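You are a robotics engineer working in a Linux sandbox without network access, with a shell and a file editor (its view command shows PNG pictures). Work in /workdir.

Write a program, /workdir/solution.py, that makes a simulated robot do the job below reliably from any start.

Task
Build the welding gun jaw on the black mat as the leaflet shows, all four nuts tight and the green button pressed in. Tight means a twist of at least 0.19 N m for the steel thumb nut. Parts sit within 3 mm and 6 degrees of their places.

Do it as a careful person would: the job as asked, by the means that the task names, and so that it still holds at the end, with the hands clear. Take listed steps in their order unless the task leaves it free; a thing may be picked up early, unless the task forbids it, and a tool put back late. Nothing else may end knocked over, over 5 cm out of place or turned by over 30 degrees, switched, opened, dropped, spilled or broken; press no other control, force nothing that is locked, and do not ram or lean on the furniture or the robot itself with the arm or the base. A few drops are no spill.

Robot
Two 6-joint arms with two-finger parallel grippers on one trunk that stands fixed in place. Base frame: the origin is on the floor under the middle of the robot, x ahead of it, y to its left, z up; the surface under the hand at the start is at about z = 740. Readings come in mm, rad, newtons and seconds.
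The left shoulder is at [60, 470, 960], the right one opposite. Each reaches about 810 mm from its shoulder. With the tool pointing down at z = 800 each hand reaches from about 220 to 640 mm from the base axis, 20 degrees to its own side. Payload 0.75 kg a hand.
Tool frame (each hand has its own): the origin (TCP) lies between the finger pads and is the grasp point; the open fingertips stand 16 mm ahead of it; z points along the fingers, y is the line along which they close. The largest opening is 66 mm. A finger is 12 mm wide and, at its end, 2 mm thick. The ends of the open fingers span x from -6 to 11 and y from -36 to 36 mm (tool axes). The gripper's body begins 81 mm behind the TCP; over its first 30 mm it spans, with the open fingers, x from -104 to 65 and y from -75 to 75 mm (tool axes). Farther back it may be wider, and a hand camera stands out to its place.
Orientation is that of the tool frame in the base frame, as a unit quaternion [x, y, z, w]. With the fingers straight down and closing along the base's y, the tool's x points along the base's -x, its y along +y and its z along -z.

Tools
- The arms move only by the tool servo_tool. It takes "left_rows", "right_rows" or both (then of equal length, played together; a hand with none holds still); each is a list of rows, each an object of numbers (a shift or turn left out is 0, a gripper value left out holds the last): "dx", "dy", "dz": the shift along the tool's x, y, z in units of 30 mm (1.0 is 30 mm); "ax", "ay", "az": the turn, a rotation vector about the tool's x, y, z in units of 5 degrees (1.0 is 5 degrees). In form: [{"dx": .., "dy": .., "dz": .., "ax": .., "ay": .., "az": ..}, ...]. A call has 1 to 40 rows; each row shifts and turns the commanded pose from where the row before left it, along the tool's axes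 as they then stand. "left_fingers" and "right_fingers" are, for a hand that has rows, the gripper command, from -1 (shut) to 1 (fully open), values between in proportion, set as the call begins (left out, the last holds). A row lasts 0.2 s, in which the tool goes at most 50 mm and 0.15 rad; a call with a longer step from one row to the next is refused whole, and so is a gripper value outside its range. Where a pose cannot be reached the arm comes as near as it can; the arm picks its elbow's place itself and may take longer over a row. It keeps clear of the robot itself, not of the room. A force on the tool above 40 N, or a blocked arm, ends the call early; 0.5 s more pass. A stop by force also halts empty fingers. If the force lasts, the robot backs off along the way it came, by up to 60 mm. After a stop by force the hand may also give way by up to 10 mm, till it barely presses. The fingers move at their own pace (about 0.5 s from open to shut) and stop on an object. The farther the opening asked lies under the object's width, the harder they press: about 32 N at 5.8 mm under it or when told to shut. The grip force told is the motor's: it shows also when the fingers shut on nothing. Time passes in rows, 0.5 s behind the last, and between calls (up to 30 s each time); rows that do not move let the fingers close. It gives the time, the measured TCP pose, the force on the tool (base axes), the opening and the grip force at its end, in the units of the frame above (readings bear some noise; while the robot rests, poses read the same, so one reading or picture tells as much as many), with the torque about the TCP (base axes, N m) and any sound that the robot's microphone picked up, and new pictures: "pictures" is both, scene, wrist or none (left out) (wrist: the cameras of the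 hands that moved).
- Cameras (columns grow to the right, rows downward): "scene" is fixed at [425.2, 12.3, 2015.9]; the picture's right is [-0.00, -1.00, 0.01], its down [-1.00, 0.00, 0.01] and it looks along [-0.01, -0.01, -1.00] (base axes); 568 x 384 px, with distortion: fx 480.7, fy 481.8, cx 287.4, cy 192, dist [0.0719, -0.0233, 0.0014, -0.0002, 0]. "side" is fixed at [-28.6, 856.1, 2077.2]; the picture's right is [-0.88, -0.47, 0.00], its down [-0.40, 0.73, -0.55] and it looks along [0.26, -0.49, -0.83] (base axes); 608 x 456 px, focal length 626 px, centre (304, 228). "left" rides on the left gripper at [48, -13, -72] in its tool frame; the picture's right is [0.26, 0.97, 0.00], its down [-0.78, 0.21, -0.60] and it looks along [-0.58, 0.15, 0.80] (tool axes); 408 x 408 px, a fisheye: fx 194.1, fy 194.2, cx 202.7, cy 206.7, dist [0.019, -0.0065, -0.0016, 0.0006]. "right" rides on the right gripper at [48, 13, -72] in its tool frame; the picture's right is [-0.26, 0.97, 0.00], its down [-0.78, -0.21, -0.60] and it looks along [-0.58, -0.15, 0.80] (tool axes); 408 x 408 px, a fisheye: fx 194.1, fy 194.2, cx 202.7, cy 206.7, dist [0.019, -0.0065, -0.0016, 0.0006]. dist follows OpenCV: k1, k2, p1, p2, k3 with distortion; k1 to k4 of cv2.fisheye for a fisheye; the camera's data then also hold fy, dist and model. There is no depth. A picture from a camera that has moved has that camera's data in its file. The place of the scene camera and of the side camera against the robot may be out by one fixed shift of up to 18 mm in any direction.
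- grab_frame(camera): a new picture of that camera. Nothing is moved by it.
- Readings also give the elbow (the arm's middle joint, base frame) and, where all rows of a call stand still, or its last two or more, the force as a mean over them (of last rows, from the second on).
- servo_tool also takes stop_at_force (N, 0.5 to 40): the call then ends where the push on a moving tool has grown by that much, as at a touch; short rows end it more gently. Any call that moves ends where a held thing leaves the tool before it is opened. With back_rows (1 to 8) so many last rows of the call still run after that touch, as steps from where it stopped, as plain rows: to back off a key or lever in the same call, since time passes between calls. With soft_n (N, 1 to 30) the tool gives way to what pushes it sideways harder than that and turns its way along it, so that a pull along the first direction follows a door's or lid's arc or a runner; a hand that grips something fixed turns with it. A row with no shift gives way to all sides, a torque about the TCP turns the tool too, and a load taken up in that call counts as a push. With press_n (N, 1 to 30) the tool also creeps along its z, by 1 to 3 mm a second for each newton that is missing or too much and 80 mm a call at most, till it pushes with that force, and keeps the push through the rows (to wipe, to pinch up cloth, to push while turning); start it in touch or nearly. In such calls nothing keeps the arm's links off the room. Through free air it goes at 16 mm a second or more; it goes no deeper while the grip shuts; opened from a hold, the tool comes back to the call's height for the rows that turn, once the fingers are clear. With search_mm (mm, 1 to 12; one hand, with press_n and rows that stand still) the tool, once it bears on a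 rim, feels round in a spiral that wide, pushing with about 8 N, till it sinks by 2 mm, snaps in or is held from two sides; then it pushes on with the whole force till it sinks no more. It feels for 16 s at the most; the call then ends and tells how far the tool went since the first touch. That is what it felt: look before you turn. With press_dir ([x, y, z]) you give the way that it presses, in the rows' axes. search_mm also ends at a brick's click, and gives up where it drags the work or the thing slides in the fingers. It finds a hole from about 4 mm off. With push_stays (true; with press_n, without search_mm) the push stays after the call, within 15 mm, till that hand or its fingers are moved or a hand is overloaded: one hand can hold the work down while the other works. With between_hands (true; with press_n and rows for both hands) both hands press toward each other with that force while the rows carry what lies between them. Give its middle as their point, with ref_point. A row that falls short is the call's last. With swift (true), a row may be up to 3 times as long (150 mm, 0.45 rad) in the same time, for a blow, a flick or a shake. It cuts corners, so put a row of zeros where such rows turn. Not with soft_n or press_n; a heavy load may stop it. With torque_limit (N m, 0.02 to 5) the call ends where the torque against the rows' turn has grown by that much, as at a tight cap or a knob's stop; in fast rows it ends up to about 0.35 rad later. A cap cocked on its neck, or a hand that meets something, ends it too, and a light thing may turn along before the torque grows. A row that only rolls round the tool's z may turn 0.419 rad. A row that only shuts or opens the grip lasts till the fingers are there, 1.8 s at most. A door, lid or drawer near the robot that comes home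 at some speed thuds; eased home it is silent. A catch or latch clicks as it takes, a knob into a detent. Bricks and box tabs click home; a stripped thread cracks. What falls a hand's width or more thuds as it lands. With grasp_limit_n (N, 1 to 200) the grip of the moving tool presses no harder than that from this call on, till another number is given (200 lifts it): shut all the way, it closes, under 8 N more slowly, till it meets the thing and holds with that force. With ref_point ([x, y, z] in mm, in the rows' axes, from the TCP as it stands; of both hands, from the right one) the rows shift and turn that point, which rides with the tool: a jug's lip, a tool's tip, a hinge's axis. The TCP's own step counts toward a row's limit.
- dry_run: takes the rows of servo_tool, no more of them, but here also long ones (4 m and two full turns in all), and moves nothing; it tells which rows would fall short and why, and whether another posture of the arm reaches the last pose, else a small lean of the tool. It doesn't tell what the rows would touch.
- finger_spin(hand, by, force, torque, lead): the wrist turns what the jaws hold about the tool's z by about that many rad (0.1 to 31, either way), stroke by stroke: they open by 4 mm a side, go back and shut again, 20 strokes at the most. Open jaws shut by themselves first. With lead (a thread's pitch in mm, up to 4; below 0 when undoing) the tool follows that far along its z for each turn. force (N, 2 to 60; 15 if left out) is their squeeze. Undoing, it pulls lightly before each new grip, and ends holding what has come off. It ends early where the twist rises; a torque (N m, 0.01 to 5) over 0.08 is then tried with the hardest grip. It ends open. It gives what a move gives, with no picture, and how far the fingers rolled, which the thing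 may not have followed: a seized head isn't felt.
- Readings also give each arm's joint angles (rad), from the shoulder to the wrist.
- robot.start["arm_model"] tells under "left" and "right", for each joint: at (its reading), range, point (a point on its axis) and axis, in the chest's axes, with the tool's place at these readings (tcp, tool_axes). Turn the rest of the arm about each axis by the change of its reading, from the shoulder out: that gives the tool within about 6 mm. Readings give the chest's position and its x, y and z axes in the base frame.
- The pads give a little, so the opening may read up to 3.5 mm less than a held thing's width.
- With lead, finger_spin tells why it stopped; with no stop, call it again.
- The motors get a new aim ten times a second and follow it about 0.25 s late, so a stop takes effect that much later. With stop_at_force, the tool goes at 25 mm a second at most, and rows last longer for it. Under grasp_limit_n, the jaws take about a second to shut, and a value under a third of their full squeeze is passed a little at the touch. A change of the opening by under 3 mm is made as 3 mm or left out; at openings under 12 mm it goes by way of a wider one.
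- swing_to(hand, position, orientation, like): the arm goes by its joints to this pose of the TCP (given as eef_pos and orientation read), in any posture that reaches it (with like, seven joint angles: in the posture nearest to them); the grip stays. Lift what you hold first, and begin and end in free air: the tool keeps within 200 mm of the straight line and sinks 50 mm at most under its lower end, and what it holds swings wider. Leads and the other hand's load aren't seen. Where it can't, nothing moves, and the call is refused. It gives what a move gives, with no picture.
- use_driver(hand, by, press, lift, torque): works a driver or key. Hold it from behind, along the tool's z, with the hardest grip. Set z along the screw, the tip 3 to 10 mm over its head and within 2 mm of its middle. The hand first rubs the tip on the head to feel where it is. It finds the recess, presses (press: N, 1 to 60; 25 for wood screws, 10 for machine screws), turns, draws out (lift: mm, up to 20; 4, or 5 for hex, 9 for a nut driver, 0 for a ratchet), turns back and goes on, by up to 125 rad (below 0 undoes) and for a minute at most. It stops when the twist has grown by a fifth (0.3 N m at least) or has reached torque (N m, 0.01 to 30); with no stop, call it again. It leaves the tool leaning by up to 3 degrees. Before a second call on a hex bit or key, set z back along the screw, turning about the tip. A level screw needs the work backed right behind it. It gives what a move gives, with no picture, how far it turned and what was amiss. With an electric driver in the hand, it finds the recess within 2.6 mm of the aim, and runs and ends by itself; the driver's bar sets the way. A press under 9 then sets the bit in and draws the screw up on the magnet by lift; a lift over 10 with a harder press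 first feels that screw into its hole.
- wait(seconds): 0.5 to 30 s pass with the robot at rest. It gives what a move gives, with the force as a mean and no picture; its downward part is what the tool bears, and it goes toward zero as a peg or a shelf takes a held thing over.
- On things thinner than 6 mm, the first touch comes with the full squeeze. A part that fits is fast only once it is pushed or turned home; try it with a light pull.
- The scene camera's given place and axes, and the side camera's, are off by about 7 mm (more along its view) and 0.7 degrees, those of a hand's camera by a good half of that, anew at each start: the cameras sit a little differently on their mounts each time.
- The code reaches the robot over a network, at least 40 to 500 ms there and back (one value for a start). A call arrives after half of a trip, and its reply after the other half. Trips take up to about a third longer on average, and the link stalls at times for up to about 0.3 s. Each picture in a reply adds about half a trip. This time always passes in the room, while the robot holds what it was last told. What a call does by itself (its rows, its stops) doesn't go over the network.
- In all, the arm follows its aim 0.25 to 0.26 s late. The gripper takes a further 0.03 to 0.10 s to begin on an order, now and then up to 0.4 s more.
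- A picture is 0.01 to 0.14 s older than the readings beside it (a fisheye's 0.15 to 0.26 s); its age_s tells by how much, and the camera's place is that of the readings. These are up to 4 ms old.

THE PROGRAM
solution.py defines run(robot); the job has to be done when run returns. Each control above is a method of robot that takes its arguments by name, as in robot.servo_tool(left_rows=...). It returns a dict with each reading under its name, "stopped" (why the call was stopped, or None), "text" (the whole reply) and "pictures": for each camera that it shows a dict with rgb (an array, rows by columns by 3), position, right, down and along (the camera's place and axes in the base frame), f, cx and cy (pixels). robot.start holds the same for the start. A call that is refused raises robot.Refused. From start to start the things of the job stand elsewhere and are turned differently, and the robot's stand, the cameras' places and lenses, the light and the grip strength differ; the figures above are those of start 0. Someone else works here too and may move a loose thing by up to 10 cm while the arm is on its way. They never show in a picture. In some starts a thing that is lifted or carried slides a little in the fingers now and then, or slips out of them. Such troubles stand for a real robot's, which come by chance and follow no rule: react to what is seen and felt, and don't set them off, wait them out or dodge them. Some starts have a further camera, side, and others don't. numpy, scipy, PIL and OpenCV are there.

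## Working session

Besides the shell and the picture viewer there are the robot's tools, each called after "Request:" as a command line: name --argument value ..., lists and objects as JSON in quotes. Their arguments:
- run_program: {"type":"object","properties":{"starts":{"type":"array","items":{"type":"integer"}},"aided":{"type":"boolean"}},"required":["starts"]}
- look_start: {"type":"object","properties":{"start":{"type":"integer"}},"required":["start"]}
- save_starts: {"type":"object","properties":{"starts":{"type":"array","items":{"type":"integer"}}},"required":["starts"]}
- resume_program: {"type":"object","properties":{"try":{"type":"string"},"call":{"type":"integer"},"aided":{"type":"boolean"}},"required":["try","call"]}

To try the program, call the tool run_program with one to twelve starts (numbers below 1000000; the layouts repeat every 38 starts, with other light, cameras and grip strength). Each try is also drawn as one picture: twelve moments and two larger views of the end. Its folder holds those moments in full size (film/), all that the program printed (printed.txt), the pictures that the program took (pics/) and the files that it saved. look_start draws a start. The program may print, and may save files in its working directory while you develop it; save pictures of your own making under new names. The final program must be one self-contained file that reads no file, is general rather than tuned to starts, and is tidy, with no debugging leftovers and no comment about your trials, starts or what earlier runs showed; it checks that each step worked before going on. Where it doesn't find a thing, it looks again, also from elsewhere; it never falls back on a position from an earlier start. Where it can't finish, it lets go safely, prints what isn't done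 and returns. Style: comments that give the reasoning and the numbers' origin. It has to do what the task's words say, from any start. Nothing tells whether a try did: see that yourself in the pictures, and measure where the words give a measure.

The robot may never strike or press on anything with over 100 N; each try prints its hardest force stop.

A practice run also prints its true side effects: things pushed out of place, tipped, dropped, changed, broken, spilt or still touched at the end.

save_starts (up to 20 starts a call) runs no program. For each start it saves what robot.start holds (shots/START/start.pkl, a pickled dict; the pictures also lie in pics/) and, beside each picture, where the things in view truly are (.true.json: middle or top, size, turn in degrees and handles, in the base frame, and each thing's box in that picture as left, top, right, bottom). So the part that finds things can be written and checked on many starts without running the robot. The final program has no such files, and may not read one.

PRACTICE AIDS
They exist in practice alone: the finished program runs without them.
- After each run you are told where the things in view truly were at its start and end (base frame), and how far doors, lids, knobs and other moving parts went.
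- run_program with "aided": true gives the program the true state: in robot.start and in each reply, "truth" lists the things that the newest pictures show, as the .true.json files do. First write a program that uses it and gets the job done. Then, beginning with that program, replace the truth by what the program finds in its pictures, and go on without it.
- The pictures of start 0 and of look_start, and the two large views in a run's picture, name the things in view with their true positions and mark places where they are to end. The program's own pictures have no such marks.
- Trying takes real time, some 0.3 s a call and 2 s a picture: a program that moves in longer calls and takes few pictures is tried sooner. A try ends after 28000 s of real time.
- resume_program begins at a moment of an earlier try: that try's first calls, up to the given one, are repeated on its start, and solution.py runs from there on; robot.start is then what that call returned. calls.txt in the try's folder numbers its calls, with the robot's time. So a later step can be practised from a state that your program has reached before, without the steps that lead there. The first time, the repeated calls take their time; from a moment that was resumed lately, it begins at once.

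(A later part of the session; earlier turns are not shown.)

```bash
cd /workdir; cat src/h_planner.py; cat src/i_hands.py
```

```text
# ----------------------------------------------------------------------------------------------
# Planning: where the gripper has room, how to hold a part, and how to get it from here to there
# ----------------------------------------------------------------------------------------------
def draw_heights(heights, corner, shape, T):
    """Raises a map of 1 mm cells to the upper side of a shape."""
    for piece in shape.pieces:
        if piece.planes is not None:
            cloud = apply(T, np.vstack([piece.skin[:, :3], piece.creases[:, :3], getattr(piece, "corners", piece.skin[:, :3])]))
            low, high = (np.clip(np.rint(end[:2] - corner).astype(int) + pad, 0, heights.shape) for end, pad in ((cloud.min(0), -5), (cloud.max(0), 6)))
            x, y = np.ogrid[low[0]:high[0], low[1]:high[1]]
            top, bottom = np.inf, -np.inf
            for plane in piece.planes:
                n = T[:3, :3] @ plane[:3]
                level = (plane[3] + n @ T[:3, 3] - n[0] * (x + corner[0]) - n[1] * (y + corner[1])) / (n[2] if abs(n[2]) > 1e-4 else 1e-4)
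                top, bottom = (np.minimum(top, level), bottom) if n[2] > -1e-4 else (top, np.maximum(bottom, level))
            cells = heights[low[0]:high[0], low[1]:high[1]]
            np.maximum(cells, np.where(top > bottom, top, 0), out=cells)


class Ground:
    """The height of everything on the bench. Hands come and go straight up and down, so this is all that they can meet."""
    CORNER, SIZE = np.array([100.0, -750]), (850, 1550)

    def __init__(self, things):
        self.heights = np.full(self.SIZE, TABLE, np.float32)
        for shape, T in [(PLATFORM, np.eye(4))] + [(thing.shape, thing.T) for thing in things]:
            draw_heights(self.heights, self.CORNER, shape, T)
        self.grown = {0: self.heights}

    @classmethod
    def cells(cls, points):
        return np.clip(np.rint(points[:, :2] - cls.CORNER).astype(np.int32), 0, np.int32(cls.SIZE) - 1)

    def under(self, points, margin):
        """The greatest height within margin (mm) of each point."""
        if margin not in self.grown:
            self.grown[margin] = cv2.dilate(self.heights, cv2.getStructuringElement(cv2.MORPH_ELLIPSE if margin < 9 else cv2.MORPH_RECT, (2 * margin + 1,) * 2))
        return self.grown[margin][tuple(self.cells(points).T)]

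    def wants(self, arm, T, openings):
        """The gripper's points at T, and how much higher each would have to be to clear the ground."""
        blade = FINGERS[1].cloud[FINGERS[1].cloud[:, 2] > -25]
        blades = apply(T, np.vstack([(blade + Y * opening / 2) * (1, side, 1) for opening in openings for side in (1, -1)]))
        rest = np.vstack([apply(U, shape.cloud) for shape, U in arm.pieces(max(openings))])
        rest = apply(T, rest[rest[:, 2] <= -25])
        # The blades are placed by sight to a millimetre or two; the rest of the gripper is known less well.
        return np.vstack([blades, rest]), np.r_[self.under(blades, 2) + 0.8 - blades[:, 2], self.under(rest, 7) + 5 - rest[:, 2]]

    def rise(self, arm, T):
        """How much higher than T the hand, with what it holds, has to be to travel safely."""
        points = [apply(U, shape.cloud[::3]) for shape, U in arm.pieces(OPEN) + arm.pieces(OPEN / 3)[:2]]
        points += [apply(arm.held.local, arm.held.shape.cloud[::2])] if arm.held else []
        points = apply(T, np.vstack(points))
        return (self.under(points, 13) + 18 - points[:, 2]).max()

    def route(self, arm, T):
        """Joint readings that take the hand up, across by its joints, and down to T."""
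        lifts = np.maximum([self.rise(arm, U) for U in (arm.T, T)], 0.0)
        for _ in range(12):
            ends = [arm.within_reach(shifted(U, Z * lift)) for U, lift in zip((arm.T, T), lifts)]
            first, last = (arm.tool.readings_for(end) for end in ends)
            shares = np.linspace(0, 1, int((abs(last - first) * (2, 2, 2, 1, 1, 1)).max() / 0.125) + 2)
            across = first + shares[:, None] * (last - first)
            wanted = max(self.rise(arm, arm.tool.truly(q)) for q in across)
            if wanted < 3:
                down = [arm.tool.readings_for(arm.within_reach(shifted(T, Z * lift))) for lift in np.linspace(lifts[1], 0, int(lifts[1] / 25) + 2)]
                return arm.line(ends[0], step=25) + list(across[1:]) + down[1:]
            heights = np.array([end[2, 3] for end in ends])
            lifts += np.maximum(heights.min() + min(wanted, 40) + 3 - heights, 0)
        raise Trouble("no way is clear for the hand")


def grips_of(kind):
    """Every way to hold a kind of thing: the tool's pose in the thing's frame, the width, and a cost."""
    pinches = kind.grips
    if kind.profile:
        z0, z1, width = max(kind.profile, key=lambda step: step[2])
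        pinches = [((0, 0, z), width) for z in ((z1 - 8, (z0 + z1) / 2) if z1 - z0 > 15 else ((z0 + z1) / 2,))]
    found = []
    for rank, (point, width) in enumerate(pinches):
        for lean in np.arange(-180, 180, 7.5) if kind.profile else np.arange(-52.5, 53, 7.5):
            for turn in (0,) if kind.profile else (0, np.pi):
                for depth in (9, 6.5, 4, 2):  # how far the fingertips reach past the point
                    T = pose(point, rot(Y * lean * DEG) @ DOWN @ rot(Z * turn)) @ pose((-PAD_X, 0, depth - TIP_Z))
                    hand = np.vstack([FINGERS[s].cloud[::2] + s * Y * (width / 2 + 2) for s in (1, -1)])
                    if kind.profile or not kind.shape.sunk(apply(T, hand), -1.2).any():
                        found.append((T, width, 0.06 * rank + 0.25 * (1 - depth / 9) ** 2))
    return dict(zip(("T", "width", "cost"), map(np.array, zip(*found))))


def look_alikes(kind, T):
    """The poses in which a thing takes up the same room as at T, including any flipped over."""
    if not kind.profile:
        return np.array([T, T @ flat_pose(0, 0, 0, np.pi)] if kind.two_faced else [T])
    axis = T[:3, 2]
    if abs(axis[2]) < 0.95:  # a lying part is taken with the fingers level
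        side = unit(np.cross(Z, axis))
        T, turns = pose(T[:3, 3], np.c_[np.cross(side, axis), side, axis]), (0, 180)
    else:
        turns = range(0, 360, 15)
    flips = [np.eye(4), pose(Z * kind.height, rot(Y * np.pi))][:1 + kind.two_faced]
    return np.array([T @ flip @ flat_pose(0, 0, 0, turn * DEG) for flip in flips for turn in turns])


class Stop:
    """One pose of a part on its way, with the cost of each grip there.

    lift: how far the part has to move straight up or down here. drop: how far above it may be let go.
    fussy: the cost of leaning the tool by 45 degrees.
    """

    def __init__(self, kind, T, lift=30, drop=0, fussy=0.25, cost=0.0):
        self.T, self.poses, self.lift, self.drop, self.fussy, self.cost = T, look_alikes(kind, T), lift, drop, fussy, cost

    def rate(self, arms, grips, grace=0):
        """Costs by arm, grip and look-alike, from the joints' ranges alone; grace (mm and degrees) eases the limits."""
        self.arms, self.grips, self.grace, self.checked = arms, grips, grace, {}
        self.tools = self.poses @ grips["T"][:, None]
        lifted = self.tools + np.outer(np.r_[Z * self.lift, 0], (0, 0, 0, 1))
        lean = np.arccos(np.clip(-self.tools[..., 2, 2], -1, 1))
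        costs = []
        for arm in arms:
            slack = np.minimum(arm.tool.slack(self.tools), arm.tool.slack(lifted))
            cost = self.cost + self.fussy * (lean / (45 * DEG)) ** 2 + 0.3 * np.exp(-np.maximum(slack, 0) / (7 * DEG))
            cost += 0.02 * abs(arm.tool.solve(self.tools)[..., 5])
            costs.append(np.where((slack > (1.5 - grace) * DEG) & (lean < (56 + 2 * grace) * DEG), cost, np.inf))
        self.costs = np.array(costs)
        self.best = self.costs.min(-1)

    def check(self, a, g, judge):
        """Finds the best look-alike for which arm a with grip g truly has room."""
        if (a, g) in self.checked:
            return False
        best = (np.inf, None)
        for k in np.argsort(self.costs[a, g]):
            if self.costs[a, g, k] >= best[0]:
                break
            extra, choice = judge(self.arms[a], self.tools[g, k], self.grips["width"][g], self.drop + self.grace)
            if self.costs[a, g, k] + extra < best[0]:
                best = (self.costs[a, g, k] + extra, dict(choice, tool=self.tools[g, k], part=self.poses[k]))
        self.best[a, g], self.checked[a, g] = best
        return True


class Planner:
    """Plans for one part in the scene as it now is."""
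    GRIPS = {}

    def __init__(self, scene, arms, thing):
        self.scene, self.arms, self.thing, self.kind = scene, arms, thing, thing.kind
        others = [other for other in scene.things if other is not thing]
        self.loose = [other for other in others if other.kind in SMALL and not other.built]
        self.ground, self.fixed = Ground(others), Ground([other for other in others if other not in self.loose])
        if self.kind not in self.GRIPS:
            self.GRIPS[self.kind] = grips_of(self.kind)

    def judge(self, arm, T, width, drop):
        """The cost of the gripper's surroundings at T, with the opening, the rise and the small parts to clear away first."""
        best = (np.inf, {})
        for cost, opening in ((0, min(width + 16, OPEN)), (0.15, width + 7)):
            if self.fixed.wants(arm, T, (width, opening))[1].max() <= drop:
                points, wanted = self.ground.wants(arm, T, (width, opening))
                hits = points[wanted > drop, :2]
                blockers = {min(self.loose, key=lambda other: norm(other.middle[:2] - hit) - other.shape.radius) for hit in hits[::1 + len(hits) // 8]}
                rise = float(np.clip(wanted.max(), 0, drop))
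                cost += 1.5 * len(blockers) + 0.025 * rise
                if cost < best[0]:
                    best = (cost, dict(opening=opening, rise=rise, blockers=blockers))
                if best[0] < 0.15:
                    break
        return best

    def riders(self, T):
        """The loose small parts that are on, in or under the way of this part at pose T."""
        heights = np.zeros(Ground.SIZE, np.float32)
        draw_heights(heights, Ground.CORNER, self.kind.shape, T)
        cloud = apply(T, self.kind.shape.cloud)
        found = []
        for other in self.loose:
            covered = heights[tuple(Ground.cells(other.cloud).T)] > 0
            beneath = cloud[norm(cloud[:, :2] - other.middle[:2]) < other.shape.radius + 3, 2].min(initial=np.inf)
            if covered.mean() > 0.1 and other.cloud[:, 2].max() > beneath - 2:
                found.append(other)
        return found

    def spots(self, near):
        """Stops on bare wood not far from near: for each way to lie, the best for each arm and for a change of arms."""
        kind, free = self.kind, np.zeros(Ground.SIZE, np.uint8)
        cv2.fillConvexPoly(free, np.rint(self.scene.bench[:, 1::-1] - Ground.CORNER[::-1]).astype(np.int32), 1)
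        free &= self.ground.heights < TABLE + 0.5
        for place in self.scene.unknown:
            cv2.circle(free, tuple(map(int, place[1::-1] - Ground.CORNER[::-1])), 12, 0, -1)
        room = cv2.distanceTransform(free, cv2.DIST_L2, 5)
        cells = np.argwhere(room[::10, ::10] > 26) * 10
        places = cells + Ground.CORNER
        reach = np.array([norm(places - arm.tool.shoulder[:2]) for arm in self.arms])
        awkward = np.maximum(reach - 540, 0) + 2 * np.maximum(340 - reach, 0) + np.maximum(290 - places[:, 0], 0)
        roomy = np.minimum(room[tuple(cells.T)], 75) - 0.08 * norm(places - near[:2])
        stops = []
        for R in kind.rests[:1] if kind is CYLINDER else kind.rests:
            upright = kind.profile and abs(R[2, 2]) > 0.99
            for yaw in (0,) if upright else np.arange(0, 180 if kind.two_faced else 360, 22.5) * DEG:
                T = kind.resting(rot(Z * yaw) @ R, 0, 0, TABLE)
                T = shifted(T, -apply(T, kind.grips[0][0] if kind.grips else kind.shape.middle) * (1, 1, 0))
                outline = apply(T, kind.shape.cloud[::1 + len(kind.shape.cloud) // 120])[:, :2]
                clear = room[tuple(Ground.cells((places[:, None] + outline).reshape(-1, 2)).T)].reshape(len(places), -1).min(1)
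                worth = np.where(clear > 12, roomy + np.minimum(clear, 30), -np.inf)
                for best in {np.argmax(worth - cost) for cost in (*awkward, awkward.max(0))}:
                    if clear[best] > 12:
                        stops.append(Stop(kind, shifted(T, np.r_[places[best], 0]), drop=4, cost=0.002 * (105 - worth[best])))
        return stops

    def plan(self, goals, between=(), grips=None, arms=None):
        """The first leg (arm, grip, start, end, cost of all legs) of the cheapest way to one of goals, or None.

        Only the stops on the way that looks cheapest are checked for room, until one holds.
        """
        held, arms, grips = grips is not None, arms or self.arms, grips or self.GRIPS[self.kind]
        stops = [Stop(self.kind, self.thing.T)] + list(goals) + list(between)
        for stop in stops:
            stop.rate(arms, grips, 4 * held)  # a grip never turns out quite as planned, and has to be lived with
        if held:
            stops[0].best[:], stops[0].checked[0, 0] = 0, {}
        while True:
            table = np.array([stop.best.ravel() for stop in stops])
            spent, ways = np.r_[0, np.full(len(stops) - 1, np.inf)], [[] for _ in stops]
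            for _ in range(4):
                sources = (spent[:, None] + table).argmin(0)
                totals = (spent[:, None] + table).min(0) + np.tile(grips["cost"], len(arms)) + 1 + table
                better = [(k, totals[k].argmin()) for k in range(1, len(stops)) if totals[k].min() < spent[k] - 1e-9]
                for k, total, way in [(k, totals[k, c], ways[sources[c]] + [(sources[c], k, *divmod(c, len(grips["cost"])))]) for k, c in better]:
                    spent[k], ways[k] = total, way
            goal = 1 + spent[1:1 + len(goals)].argmin() if goals else 0
            if not ways[goal]:
                return None
            if not any(stops[k].check(a, g, self.judge) for *ends, a, g in ways[goal] for k in ends):
                _, end, a, g = ways[goal][0]
                return {"arm": arms[a], "width": grips["width"][g], "seen at": stops[0].T, "start": stops[0].checked[a, g],
                        "stop": stops[end], "end": stops[end].checked[a, g], "cost": spent[goal]}


# ----------------------------------------------------------------------------------------------
# Looking, travelling, picking up and putting down
# ----------------------------------------------------------------------------------------------
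class Lost(Trouble):
    """A part is not where it was believed to be."""

    def __init__(self, thing):
        super().__init__(f"the {thing.kind.name} is not where it was")
        self.kind, self.place = thing.kind, thing.middle


def leaning(lean, towards, looks):
    """The tool pointing down with its camera looking along azimuth looks, then leaned towards an azimuth."""
    return rot(np.array([np.sin(towards), -np.cos(towards), 0]) * lean) @ rot(Z * looks) @ DOWN


def azimuth(v):
    return np.arctan2(v[1], v[0])


class Hands:
    def __init__(self, robot):
        self.scene = Finder()
        self.arms = [Arm(robot, self.scene, side) for side in ("left", "right")]
        self.busy = None  # the arm that is over the bench; the other one is parked

    def ground(self, arm):
        return Ground([thing for thing in self.scene.things if thing is not arm.held])

    def home(self, arm):
        return pose((330, 640 * arm.sign, 1000), DOWN)

    def park(self):
        if self.busy:
            arm, self.busy = self.busy, None
            arm.follow(self.ground(arm).route(arm, self.home(arm)), opening=OPEN)
            arm.swing(arm.q)

    def travel(self, arm, T, ground=None, **options):
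        """Goes to T, or as near above it as is safe."""
        if self.busy is not arm:
            self.park()
        self.busy, ground = arm, ground or self.ground(arm)
        T = arm.within_reach(shifted(T, Z * max(ground.rise(arm, T), 0)))
        return arm.follow(ground.route(arm, T), 32 if arm.held else 45, **options)

    def look(self, arm, unsure=None):
        """Learns from the picture of the arm's last move, or from a new one."""
        if arm.side not in (arm.reply.get("pictures") or {}):
            arm.follow([], picture=True)
        view = self.scene.take(arm, arm.reply["pictures"].pop(arm.side))
        view.steadied = self.scene.steady(view, (arm.held, unsure))
        if arm.held:
            self.track(arm.held, [view])
        return view

    def glance(self, arm, unsure=None):
        view = self.look(arm, unsure)
        self.scene.drop_views()
        return view

    def track(self, thing, views, least=0.45):
        """Fits one thing to pictures, allowing for more if it isn't where it should be. Gives the share of lines found."""
        for widen in (0, 1):
            if widen:
                thing.loosen(about_middle(thing.kind, thing.local, thing.wobble(2.5, 4)))
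            match = self.scene.fit(views, [thing], least=3)
            if match is None:
                return 0
            if match.share() > 0.7 or widen and match.share() > least:
                match.keep()
                return match.share()
        return 0

    def viewpoint(self, arm, place, turn, back=45, height=60):
        """A pose from which the camera sees a place at a slant between the open fingers, turned so far from the arm's line."""
        towards = azimuth(arm.radial(place))
        lean = np.arcsin(np.clip((norm((place - arm.tool.shoulder)[:2]) - back - 550) / HAND, 0, 0.55))
        way = np.array([np.cos(towards + turn), np.sin(towards + turn), 0])
        position = place + height * Z - back * way
        position[0] = max(position[0], 270)
        return pose(position, leaning(lean, towards, towards + turn))

    def nearest_arm(self, place):
        """The busy arm if it reaches well enough."""
        return min(self.arms, key=lambda arm: max(norm((place - arm.tool.shoulder)[:2]), 640) + 10 * (arm is not self.busy) + 0.01 * norm(place - arm.tool.shoulder))

    def examine(self, thing):
        """Looks at a loose thing from two sides, to be sure of what it is and how it lies."""
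        scene, arm = self.scene, self.nearest_arm(thing.middle)
        thing.sure, ground = False, self.ground(arm)
        small = thing.kind in SMALL
        scene.drop_views()
        for turn in (35 * DEG, -35 * DEG)[::1 if arm.q[5] < 0 else -1]:
            self.travel(arm, self.viewpoint(arm, thing.middle, turn, 45, 60 if small else 100), ground, picture=True, opening=OPEN)
            self.look(arm)
        found = scene.confirm(thing) if small else self.track(thing, scene.views, 0.55)
        scene.drop_views()
        if not found:
            raise self.lose(thing)
        thing.sure = True

    def stations(self, arm, again=False):
        """Rows of views that cover the bench: some looking ahead, and one back towards the robot.

        A second round stands between the places of the first and also looks farther out.
        """
        ys = np.array((620, 480, 340, 200, 60) if arm.sign > 0 else (-400, -240, -80)) - 70 * again
        rows = ((410, 0, 28), (520, 22, 28), (600, 35, 20), (350, 0, None)) if again else ((370, 0, 28), (540, 22, 28), (330, 0, None))
        for row, (x, lean, turn) in enumerate(rows):
            for i, y in enumerate(ys[::(-1) ** row]):
                towards = azimuth(arm.radial(np.array([x, y, 0])))
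                looks = (-1) ** (i + again) * turn * DEG if turn else towards - arm.sign * (150 - 45 * (i % 2)) * DEG
                yield arm.within_reach(pose((x, y, 885), leaning(lean * DEG, towards, looks)))

    def search(self, kind, near=None):
        """Looks for a lacking part: round where it last was, then all over the bench, then closely at all that is unexplained."""
        scene, known = self.scene, len(self.scene.all(kind))
        rounds = [[(arm, T) for arm in self.arms for T in self.stations(arm, True)]]
        if near is not None:
            arm = self.nearest_arm(near)
            places = [near + rot(Z * azimuth(arm.radial(near))) @ (x, y, 0) for x, y in ((-70, -65), (-70, 65), (0, 0), (50, 65), (50, -65))]
            rounds.insert(0, [(arm, self.viewpoint(arm, place, turn * DEG, 30, 125)) for place, turn in zip(places, (25, -25, 0, -35, 35))])
        for stations in rounds:
            scene.drop_views()
            ground = Ground(scene.things)
            for arm, T in stations:
                self.travel(arm, T, ground, picture=True, opening=OPEN)
                self.look(arm)
            relief = Relief(scene.views)
            scene.find_small(relief) if kind in SMALL else scene.find_large(kind, relief, scene.views)
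            scene.drop_views()
            if len(scene.all(kind)) > known:
                return scene.all(kind)[-1]
        for place in scene.unknown[:12] if kind in SMALL else ():
            thing = scene.put(kind, kind.resting(np.eye(3), *place[:2], place[2] - 8), scene.LOOSE)
            try:
                self.examine(thing)
                return thing
            except Lost:
                continue
        raise Trouble(f"the {kind.name} was not found")

    def lose(self, thing):
        self.scene.drop_views()
        self.scene.forget(thing)
        return Lost(thing)

    def grasp(self, thing, leg):
        """Closes the fingers on a thing as a leg of a plan says."""
        arm, start = leg["arm"], leg["start"]
        grip = inverse(leg["seen at"]) @ start["tool"]
        self.travel(arm, thing.T @ grip, picture=True, opening=start["opening"])
        if not self.track(thing, [self.look(arm, thing)], 0.5):
            raise self.lose(thing)
        self.scene.drop_views()
        if norm(thing.T[:3, 3] - leg["seen at"][:3, 3]) > 8:
            raise Trouble(f"the {thing.kind.name} has moved")
        arm.follow(arm.line(shifted(thing.T @ grip, 8 * Z), thing.T @ grip), 12, picture=True, free=False)
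        self.glance(arm)
        miss = gap(arm.T, thing.T @ grip)[:3] @ arm.T[:3, :3]
        if (abs(miss) > (1.5, 2.5, 1.0)).any():
            arm.follow(arm.line(thing.T @ grip), 12, free=False)
        arm.servo([{}] * 3, opening=0)
        if not -3.5 < arm.width - leg["width"] < 2.5:
            trouble = Trouble(f"the fingers shut to {arm.width:.0f} mm on the {thing.kind.name}")
            arm.servo([{}] * 2, opening=start["opening"])
            raise trouble
        self.take_hold(arm, thing)

    def take_hold(self, arm, thing):
        """The pads have centred the thing and squared it to themselves; the rest of its pose stays as seen."""
        arm.held, arm.tool.payload, thing.sure = thing, thing.kind.mass, False
        thing.hang_on(arm.tool)
        thing.loosen(about_middle(thing.kind, thing.local, spread((0.5, 3, 0.5), (3, 1, 3))))
        R, point = thing.local[:3, :3], np.array([PAD_X, 0, TIP_Z - 5])
        if thing.kind.profile:
            centre = thing.local[:3, 3] + R[:, 2] * (R[:, 2] @ (point - thing.local[:3, 3]))
            square = [R[:, 2]]
        else:
            centre = min((apply(thing.local, pinch) for pinch, _ in thing.kind.grips), key=lambda pinch: norm(pinch - point))
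            square = sorted(R.T, key=lambda axis: abs(axis[1]))[:2]
        J = np.zeros((1 + len(square), len(self.scene.P)))
        J[:, thing.slot] = [carry(centre - thing.local[:3, 3])[1]] + [np.r_[0, 0, 0, np.cross(axis, Y)] for axis in square]
        self.scene.observe(J, -np.r_[centre[1], np.array(square)[:, 1]], np.r_[0.3, [0.7 * DEG] * len(square)])

    def held_grip(self, arm):
        """The grip as it has turned out, in the form that the planner takes."""
        thing = arm.held
        if thing.kind.profile:
            side = thing.local[1, :3]
            thing.local = thing.local @ flat_pose(0, 0, 0, np.arctan2(-side[0], side[1]))
        return dict(T=inverse(thing.local)[None], width=np.array([arm.width + 1]), cost=np.zeros(1))

    def let_go(self, arm, opening, parent=None):
        thing, arm.held, arm.tool.payload = arm.held, None, 0.0
        thing.hang_on(parent)
        arm.servo([{}] * 3, opening=opening)
        arm.droop[:] = 0
        return thing

    def put_down(self, arm, end):
        thing = arm.held
        target = lambda: end["part"] @ inverse(thing.local)
        self.travel(arm, target(), picture=True)
        self.glance(arm)
        arm.follow(arm.line(shifted(target(), (6 + end["rise"]) * Z), shifted(target(), (end["rise"] - 0.5) * Z)), 10, free=False)
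        self.let_go(arm, end["opening"])
        thing.reset(end["part"], about_middle(thing.kind, end["part"], RESTING + spread((2, 2, 0.5), (0, 0, 3))))
        arm.follow(arm.line(shifted(arm.T, 25 * Z)), 15, free=False)
```

```bash
cd /workdir; cat src/d_belief.py; cat dv.py; cat mk.py ck.py x4.py x6.py lg.sh
```

```text
# ----------------------------------------------------------------------------------------------
# What is known: one Kalman filter over the arms' errors, the cameras' mounts and all things' poses
# ----------------------------------------------------------------------------------------------
def spread(mm, degrees):
    """Covariance of a pose from standard deviations (one number or three each)."""
    return np.diag(np.r_[np.broadcast_to(mm, 3), np.broadcast_to(degrees, 3) * DEG] ** 2)


def carry(lever):
    """Takes a small shift and turn at one point of a body to the point lever away."""
    M = np.eye(6)
    M[:3, 3:] = -cross_matrix(lever)
    return M


def both(R):
    return np.kron(np.eye(2), R)


class Frame:
    """An uncertain pose, given in a parent frame or in the base frame."""

    def __init__(self, belief, T, covariance, parent=None):
        self.belief, self.local, self.parent = belief, T, parent
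        belief.add(self, covariance)

    @property
    def T(self):
        return self.local if self.parent is None else self.parent.T @ self.local

    def absorb(self, step):
        self.local = nudged(self.local, step)

    def slopes(self):
        """Shift and turn of this frame in the base frame for a step in the filter's state."""
        if self.parent is None:
            J = np.zeros((6, len(self.belief.P)))
            J[:, self.slot] = np.eye(6)
            return J
        outer = self.parent.T
        J = carry(outer[:3, :3] @ self.local[:3, 3]) @ self.parent.slopes()
        J[:, self.slot] += both(outer[:3, :3])
        return J

    def slopes_against(self, other):
        return self.slopes() - carry(self.T[:3, 3] - other.T[:3, 3]) @ other.slopes()

    def hang_on(self, parent):
        """From now on this frame moves with parent (None: it stays where it is)."""
        T = self.T
        J = self.slopes() if parent is None else both(parent.T[:3, :3].T) @ self.slopes_against(parent)
        self.belief.replace(self, J)
        self.local, self.parent = T if parent is None else inverse(parent.T) @ T, parent

    def loosen(self, covariance):
        self.belief.P[self.slot, self.slot] += covariance

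    def reset(self, T, covariance, parent=None):
        self.belief.replace(self, np.zeros((6, len(self.belief.P))))
        self.local, self.parent = T, parent
        self.loosen(covariance)


class Thing(Frame):
    def __init__(self, belief, kind, T, covariance, parent=None):
        super().__init__(belief, T, covariance, parent)
        self.kind, self.shape = kind, kind.shape
        self.sure = True  # its pose is good enough to steady a picture by
        self.built = False

    @property
    def middle(self):
        return apply(self.T, self.shape.middle)

    @property
    def cloud(self):
        return apply(self.T, self.shape.cloud)

    def wobble(self, mm, degrees):
        """A covariance for this thing; a turned part's spin about its own axis never shows, so it gets none."""
        keep = np.eye(6)
        if self.kind.profile:
            keep[3:, 3:] -= np.outer(self.local[:3, 2], self.local[:3, 2])
        return keep @ spread(mm, degrees) @ keep


class Belief:
    def __init__(self):
        self.P = np.zeros((0, 0))
        self.members = []
        self.random = np.random.default_rng(0)

    def add(self, member, covariance):
        n = len(self.P)
        member.slot, member.prior = slice(n, n + len(covariance)), covariance
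        self.P = np.pad(self.P, (0, len(covariance)))
        self.P[member.slot, member.slot] = covariance
        self.members.append(member)

    def remove(self, member):
        self.members.remove(member)
        keep = np.delete(np.arange(len(self.P)), member.slot)
        self.P, n = self.P[np.ix_(keep, keep)], 0
        for other in self.members:
            size = other.slot.stop - other.slot.start
            other.slot, n = slice(n, n + size), n + size

    def replace(self, member, J):
        """The member's error becomes J times the present state's."""
        rows = J @ self.P
        rows[:, member.slot] = rows @ J.T
        self.P[member.slot], self.P[:, member.slot] = rows, rows.T

    def absorb(self, step):
        for member in self.members:
            member.absorb(step[member.slot])

    def observe(self, J, miss, sigma):
        """A direct measurement: J times the state's error equals miss, give or take sigma."""
        PJ = self.P @ J.T
        gain = np.linalg.solve(J @ PJ + np.diag(np.broadcast_to(sigma, len(J)) ** 2), PJ.T).T
        self.P -= gain @ PJ.T
        self.absorb(gain @ miss)

    def snapshot(self, frame):
        """A new frame that keeps frame's present pose, and still gains from all that is learned later."""
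        copy = Frame(self, np.eye(4), np.zeros((6, 6)), frame)
        copy.hang_on(None)
        return copy


class Match:
    """Fits the lines of some things to the edges in some pictures; keep() then teaches the filter.

    sightings: (view, thing, lines) triples. The unknowns are the shift and turn of each thing
    against each view, with the covariance that the filter gives them.
    """
    FLOOR = spread(0.12, 0.12)  # what lens and model errors leave open, however many edges agree

    def __init__(self, belief, sightings):
        self.belief, self.sightings = belief, sightings
        self.A = np.vstack([thing.slopes_against(view.frame) for view, thing, _ in sightings])
        self.C = self.A @ belief.P @ self.A.T
        self.steps = np.zeros(len(self.A))
        self.lay()

    def lay(self):
        """Projects the lines as the present steps have them."""
        self.laid = []
        for (view, thing, lines), step in zip(self.sightings, self.steps.reshape(-1, 6)):
            R, origin = rot(step[3:]), thing.T[:3, 3]
            arms = (lines["points"] - origin) @ R.T
            at, normals, g = view.across(origin + step[:3] + arms, lines["tangents"] @ R.T)
            # Points closer than 3 px see the same pixels; inner edges are fainter than outlines.
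            weights = np.minimum(1, norm(g)) * np.where(lines["outline"], 1, 0.7)
            self.laid.append((view, at, normals, np.c_[g, np.cross(arms, g)], weights))

    def search(self, width=1.0):
        """Random search through all that the covariance allows, narrowing round the best draws."""
        values, vectors = np.linalg.eigh(self.C * width ** 2)
        L = vectors * np.sqrt(np.maximum(values, 0))
        G = np.vstack([J @ L[6 * k:6 * k + 6] for k, (*_, J, _) in enumerate(self.laid)])
        _, sizes, basis = np.linalg.svd(G / np.sqrt(len(G)), full_matrices=False)
        basis = basis[sizes > 0.25][:12]
        if not len(basis) or norm(sizes) < 0.7:
            return
        G, reach = G @ basis.T, int(np.clip(3 * norm(sizes) + 3, 6, 36))
        pick = self.belief.random.permutation(len(G))[:500]
        offsets, clarity, weights = (np.concatenate(c)[pick] for c in zip(*(
            (*view.edges_near(at, normals, reach, 7), w) for view, at, normals, _, w in self.laid)))
        G, grid = G[pick].astype(np.float32), np.arange(-2 * reach, 2 * reach + 1, dtype=np.float32) / 2
        elite = np.zeros((1, len(basis)))
        blurs = np.geomspace(np.clip(norm(sizes) / 3, 1, 3), 0.8, 5)
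        for blur, count, jitter in zip(blurs, (2500, 900, 700, 500, 400), (1, 0.3, 0.15, 0.08, 0.04)):
            merit = (clarity[..., None] * np.exp(-0.5 * ((offsets[..., None] - grid) / blur) ** 2)).max(1)
            merit = (merit - merit.mean(1, keepdims=True)) * weights[:, None]
            draws = elite[np.arange(count) % len(elite)] + self.belief.random.normal(size=(count, len(basis))) * np.minimum(
                1, jitter * sizes[0] / sizes[:len(basis)]) ** 0.5 * jitter ** 0.5
            draws[:len(elite)] = elite
            cells = np.clip(np.rint(2 * draws.astype(np.float32) @ G.T).astype(np.int32) + 2 * reach, 0, 4 * reach)
            scores = merit[np.arange(len(G)), cells].sum(1) - 0.6 * (draws ** 2).sum(1)
            elite = draws[np.argsort(-scores)[:int(4 + 16 * jitter)]]
        self.steps = L @ basis.T @ elite[0]
        self.lay()

    def refine(self, blurs=(1.6, 1.2, 0.8, 0.6)):
        """Gauss-Newton steps on the nearest clear edges, those far off counting less and less."""
        size = len(self.C)
        for blur in blurs:
            self.H, self.b, self.support = np.zeros((size, size)), np.zeros(size), []
            for k, (view, at, normals, J, weights) in enumerate(self.laid):
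                offsets, clarity = view.edges_near(at, normals, 4, 3)
                best = (clarity * np.exp(-0.125 * (offsets / blur) ** 2)).argmax(1)[:, None]
                miss, clarity = (np.take_along_axis(a, best, 1)[:, 0] for a in (offsets, clarity))
                w = weights * clarity / (1 + (miss / blur) ** 2) ** 2 / 0.6 ** 2
                cell = slice(6 * k, 6 * k + 6)
                H, b = J.T @ (J * w[:, None]), J.T @ (w * (miss + J @ self.steps[cell]))
                soften = np.linalg.inv(np.eye(6) + H @ self.FLOOR)
                self.H[cell, cell], self.b[cell] = soften @ H, soften @ b
                self.support.append((weights @ (clarity * (abs(miss) < 1.2)), weights.sum()))
            self.pull = np.linalg.solve(np.eye(size) + self.H @ self.C, self.b)
            self.steps = self.C @ self.pull
            self.lay()
        return self

    def share(self, thing=None):
        """The share of the lines (of one thing) that have a clear edge on them."""
        found, total = np.sum([s for s, (_, t, _) in zip(self.support, self.sightings) if thing in (None, t)], 0)
        return found / (total + 1e-9)

    def surprise(self):
        """How many standard deviations the fit lies from what was believed."""
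        return np.sqrt(max(self.pull @ self.steps, 0))

    def keep(self):
        PA = self.belief.P @ self.A.T
        P = self.belief.P - PA @ np.linalg.solve(np.eye(len(self.C)) + self.H @ self.C, self.H) @ PA.T
        self.belief.P = (P + P.T) / 2
        self.belief.absorb(PA @ self.pull)
        for view, thing, _ in self.sightings:
            view.used.add(thing)
# dev harness: logs, overlays, checkpoints for resume
import pickle,time,os,re,sys,traceback,glob,copyreg
np.set_printoptions(precision=2,suppress=True,linewidth=170)
KINDS={k.name:k for k in list(globals().values()) if isinstance(k,Kind)}
class Dev:
    calls=0;n=0;B=None;log=None;t=0
def say(*a):
    if Dev.log is None: Dev.log=open('log.txt','w')
    print(f'[{Dev.calls} {Dev.t:.0f}s]',*a,file=Dev.log,flush=True)
def extra(r): return ' | '.join(l for l in r['text'].split('\n') if not re.match(r'(left|right|chest|time)[_ :]',l))
def d6(v): return np.r_[v[:3],v[3:]/DEG]
class Counted:
    def __init__(s,r): s.r=r;s.start=r.start;s.Refused=r.Refused
    def __getattr__(s,n):
        def f(**k):
            if n!='dry_run': Dev.calls+=1
            r=getattr(s.r,n)(**k);Dev.t=r.get('time',Dev.t)
            if extra(r) or r.get('stopped'): say('   REPLY',n,r.get('stopped'),extra(r)[:400])
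            return r
        return f
class PK(pickle.Pickler):
    def persistent_id(s,o):
        if isinstance(o,Kind) and o.name in KINDS: return('k',o.name)
        if isinstance(o,Shape):
            for k in KINDS.values():
                if k.shape is o: return('s',k.name)
        if isinstance(o,Counted): return('r',0)
        if isinstance(o,type) and globals().get(o.__name__) is o and o.__module__==Kind.__module__: return('c',o.__name__)
        if o is Tool.Errors: return('e',0)
class UP(pickle.Unpickler):
    def persistent_load(s,p):
        return {'k':lambda:KINDS[p[1]],'s':lambda:KINDS[p[1]].shape,'r':lambda:s.robot,'c':lambda:globals()[p[1]],'e':lambda:Tool.Errors}[p[0]]()
def checkpoint(B,tag=''):
    for a in B.arms: a.reply={k:v for k,v in a.reply.items() if k!='pictures'}
    B.scene.answers=None
    PK(open(f'ck_{Dev.calls}_{Dev.t:.1f}.pkl','wb')).dump((B,Dev.calls,[[round(x,3) for x in B.last['%s_joint angles'%h]] for h in('left','right')] if hasattr(B,'last') else None));say('CHECKPOINT',tag)
def restore(robot):
    t=robot.start['time']
    if t<1: return None
    fs=sorted(glob.glob(f'/workdir/runs/*/ck_*_{t:.1f}.pkl'),key=os.path.getmtime)
    if not fs:
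        fs=sorted(glob.glob(f'/workdir/runs/*/ck_*.pkl'),key=lambda f:abs(float(f[:-4].split('_')[-1])-t))[:6]
    best=None
    for f in fs:
        u=UP(open(f,'rb'));u.robot=robot;B,c,_=u.load();e=sum(abs(a.angles(robot.start)-a.q).sum() for a in B.arms)
        if best is None or e<=best[0]: best=(e,B,c,f)
    e,B,Dev.calls,f=best;say('restored',f,e)
    upgrade(B)
    for a in B.arms: a.read(robot.start)
    return B
def overlay(S,v,tag=''):
    im=cv2.resize(v.rgb,None,fx=2,fy=2,interpolation=cv2.INTER_CUBIC)
    for _,t,L in S.sightings(v,S.things,least=1):
        for p in v.pixels(L['points'])[::2]: cv2.circle(im,tuple(np.round(((p+.5)*2-.5)*4).astype(int)),3,(0,255,0) if t is v.arm.held else (255,0,255),-1,cv2.LINE_AA,2)
    cv2.imwrite(f'o{Dev.n:03d}.jpg',im[...,::-1],[cv2.IMWRITE_JPEG_QUALITY,80]);Dev.n+=1
def spy(cls,name,after=None,before=None):
    f=getattr(cls,name)
    def g(self,*a,**k):
        if before: before(self,*a,**k)
        t=time.process_time();r=f(self,*a,**k)
        if after: after(self,r,time.process_time()-t,*a,**k)
        return r
    setattr(cls,name,g)
def _look(s,v,dt,arm,unsure=None):
    m=v.steadied;say(f'   o{Dev.n} {arm.side[0]}',m and f'{m.share():.2f} s{m.surprise():.1f} n{len(m.sightings)}',f'F{arm.force} w{arm.width:.1f} z{arm.T[2,3]:.0f}',f'cpu{dt:.1f}');overlay(s.scene,v)
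spy(Hands,'look',_look)
spy(Hands,'track',lambda s,r,dt,t,*a:(r<.7) and say(f'   track {t.kind.name} {r:.2f}'))
def _plan(s,r,dt,goals,between=(),grips=None,arms=None):
    if not r: return say(f'  plan NONE cpu{dt:.1f}')
    f=lambda e:f"tilt {np.arccos(-e['tool'][2,2])/DEG:.0f} q6 {r['arm'].tool.solve(e['tool'])[5]/DEG:.0f} open {e['opening']:.0f} rise {e['rise']:.1f} {[b.kind.name for b in e['blockers']] or ''}" if e else ''
    say(f"  plan {r['arm'].side} cost {r['cost']:.2f} {f(r['start'])} -> {'GOAL' if r['stop'] in goals else 'spot'} {r['stop'].T[:3,3].round()} {f(r['end'])} cpu{dt:.1f}")
spy(Planner,'plan',_plan)
spy(Finder,'confirm',lambda s,r,dt,t:say('  confirm',r,t.middle.round(),[(k.name.split()[1],round(float(m)),round(float(sh),2),round(np.arccos(T[2,2])/DEG)) for m,sh,k,T in s.answers],f'cpu{dt:.1f}'))
spy(Hands,'take_hold',lambda s,r,dt,a,t:say(f'  hold w{a.width:.1f} mid',apply(t.local,t.shape.middle)))
def _follow(s,r,dt,path,*a,**k):
    if len(path) and s.aim is not None: Dev.moves.append(dict(side=s.side,path=np.array(path),q=s.q,cmd=s.tool.solve(s.aim),lean=s.lean.copy(),f=s.force,free=k.get('free',True),held=s.held and s.held.kind.name,call=Dev.calls,learned=s.learned+s.droop))
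Dev.moves=[]
spy(Arm,'follow',_follow)
spy(Builder,'fit',lambda s,r,dt,a,seat,end:seat.thing and say('  RESULT',seat.thing.local[:3,3]-seat.T[:3,3],'tilt',(np.arccos(min(1,abs(seat.thing.local[2,2])))/DEG).round(1),'base',s.base.T[:2,3],round(heading(s.base.T)/DEG,1)))
spy(Hands,'search',lambda s,r,dt,*a:say('  found',r.kind.name,r.middle.round()),lambda s,k,near=None:say('  SEARCH',k.name,near))
def start(robot):
    robot=Counted(robot);B=restore(robot)
    if B is None:
        B=Builder(robot);B.survey();say([(t.kind.name.split()[-1],t.middle.round().tolist()) for t in B.scene.things],'LACK',[k.name for k in B.scene.lacking(MOVABLE)]);checkpoint(B,'survey')
    Dev.B=B;return B
def run(robot):
    try: main(robot)
    except Exception: say(traceback.format_exc());print(traceback.format_exc()[-200:]);Dev.B and checkpoint(Dev.B,'fail')
    pickle.dump(Dev.moves,open('moves.pkl','wb'))
def truths(B,arm=None,names=None):
    out=[]
    for a in [B.busy or B.arms[0]]:
        for t in a.reply.get('truth') or []:
            if isinstance(t,dict) and norm((np.array(t['centre'])-B.base.middle)[:2])<170 and t not in out: out.append(t)
    for t in out:
        if names is None or names in t['name']: say('    TRUE',t['name'],apply(inverse(B.base.T),t['centre']).round(1),'yaw',t['yaw'],'tilt',t['tilt'],'foot/top',np.array(t['foot_top_z'])-742.3)

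def upgrade(B):
    for a in B.arms: a.tool.__dict__.setdefault('payload',0.)
    for old,new in zip(B.seats,leaflet_steps()):
        t=old.thing;old.__dict__.clear();old.__dict__.update(new.__dict__);old.thing=t
    B.seats[7].on=B.seats[6];B.seats[8].on=B.seats[5]
spy(Builder,'fit',lambda s,r,dt,a,seat,end:truths(s,names=seat.kind.name.split()[-1] if seat.kind not in(STRAIGHT,HOOKED) else seat.kind.name.split()[0]))
spy(Fitting,'look',lambda s,r,dt,*a:say(f'     gate {s.gate} h {s.height:.1f} miss',d6(s.miss)[[0,1,3,4,5]]))
spy(Fitting,'wobble',None,lambda s,h:say('     wobble'))
def nut_truth(B,arm):
    return [(t['centre'],t['yaw'],t['tilt']) for t in arm.reply.get('truth') or [] if 'nut' in t['name'] and t['centre'][2]>780]
spy(Screwing,'longest_stroke',lambda s,r,dt:say('  stroke',r[0].side,'lean',round(np.arcsin(r[1][0,2])/DEG),'arc',(r[2][0]-r[2][-1])/DEG,f'cpu{dt:.1f}'))
spy(Screwing,'take_up',lambda s,r,dt,b:say(f'   foot {s.foot:.1f} miss',gap(s.tool(b[-1],s.foot),s.arm.T)[:3].round(1),'base',s.base.T[:2,3].round(1),round(heading(s.base.T)/DEG,1)))
spy(Screwing,'stroke',lambda s,r,dt,t,l:say(f'   made {(r[0][0]-r[0][-1])/DEG:.0f} {r[1]} M{s.twist()} F{s.arm.force} w{s.arm.width}'))
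spy(Screwing,'look',lambda s,r,dt:nut_truth(s.builder,s.arm) and say('    TRUE',min(nut_truth(s.builder,s.arm),key=lambda t:norm(t[0]-s.nut.middle))))
"""python3 mk.py exp_file  -> solution.py = src/* + exp_file"""
import glob,sys,runpy
src=''.join(open(f).read() for f in sorted(glob.glob('/workdir/src/*.py')))
for f in sys.argv[1:]: src+='\n\n'+open(f).read()
open('/workdir/solution.py','w').write(src)
runpy.run_path('/workdir/solution.py')['run'];print('built')
"""from ck import * ; B=load('013_start20',call) : offline access to a checkpoint with the present sources"""
import glob,os
os.environ.setdefault('OPENBLAS_NUM_THREADS','1')
exec(compile(''.join(open(f).read() for f in sorted(glob.glob('/workdir/src/*.py')))+open('/workdir/dv.py').read(),'all','exec'))
import sys as _s;Dev.log=_s.stdout
import vis
def load(run,call=None):
    fs=sorted(glob.glob(f'/workdir/runs/{run}*/ck_{call or "*"}_*.pkl'),key=lambda f:int(f.split('ck_')[1].split('_')[0]))
    u=UP(open(fs[-1],'rb'));u.robot=None;B=u.load()[0];upgrade(B);return B
def main(robot):
    B=start(robot)
    for seat in B.seats[:15]:
        if seat.thing: continue
        say('SEAT',seat.kind.name)
        B.fill(seat);checkpoint(B,seat.kind.name)
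def main(robot):
    B=start(robot)
    for seat in B.seats[15:19]:
        if seat.thing: continue
        say('SEAT',seat.kind.name)
        B.fill(seat);checkpoint(B,'on')
        S=Screwing(B,seat);S.tighten(S.run_down());checkpoint(B,'tight')
#!/bin/bash
# lg.sh run [tail] [all]
f=$(ls -d runs/$1*|head -1)/log.txt
if [ -z "$3" ]; then grep -v '^\[[0-9]* [0-9]*s\]    o' $f | grep -v '^    \|~~~' | cut -c1-190 | tail -${2:-60}; else cut -c1-190 $f | tail -$2; fi
```

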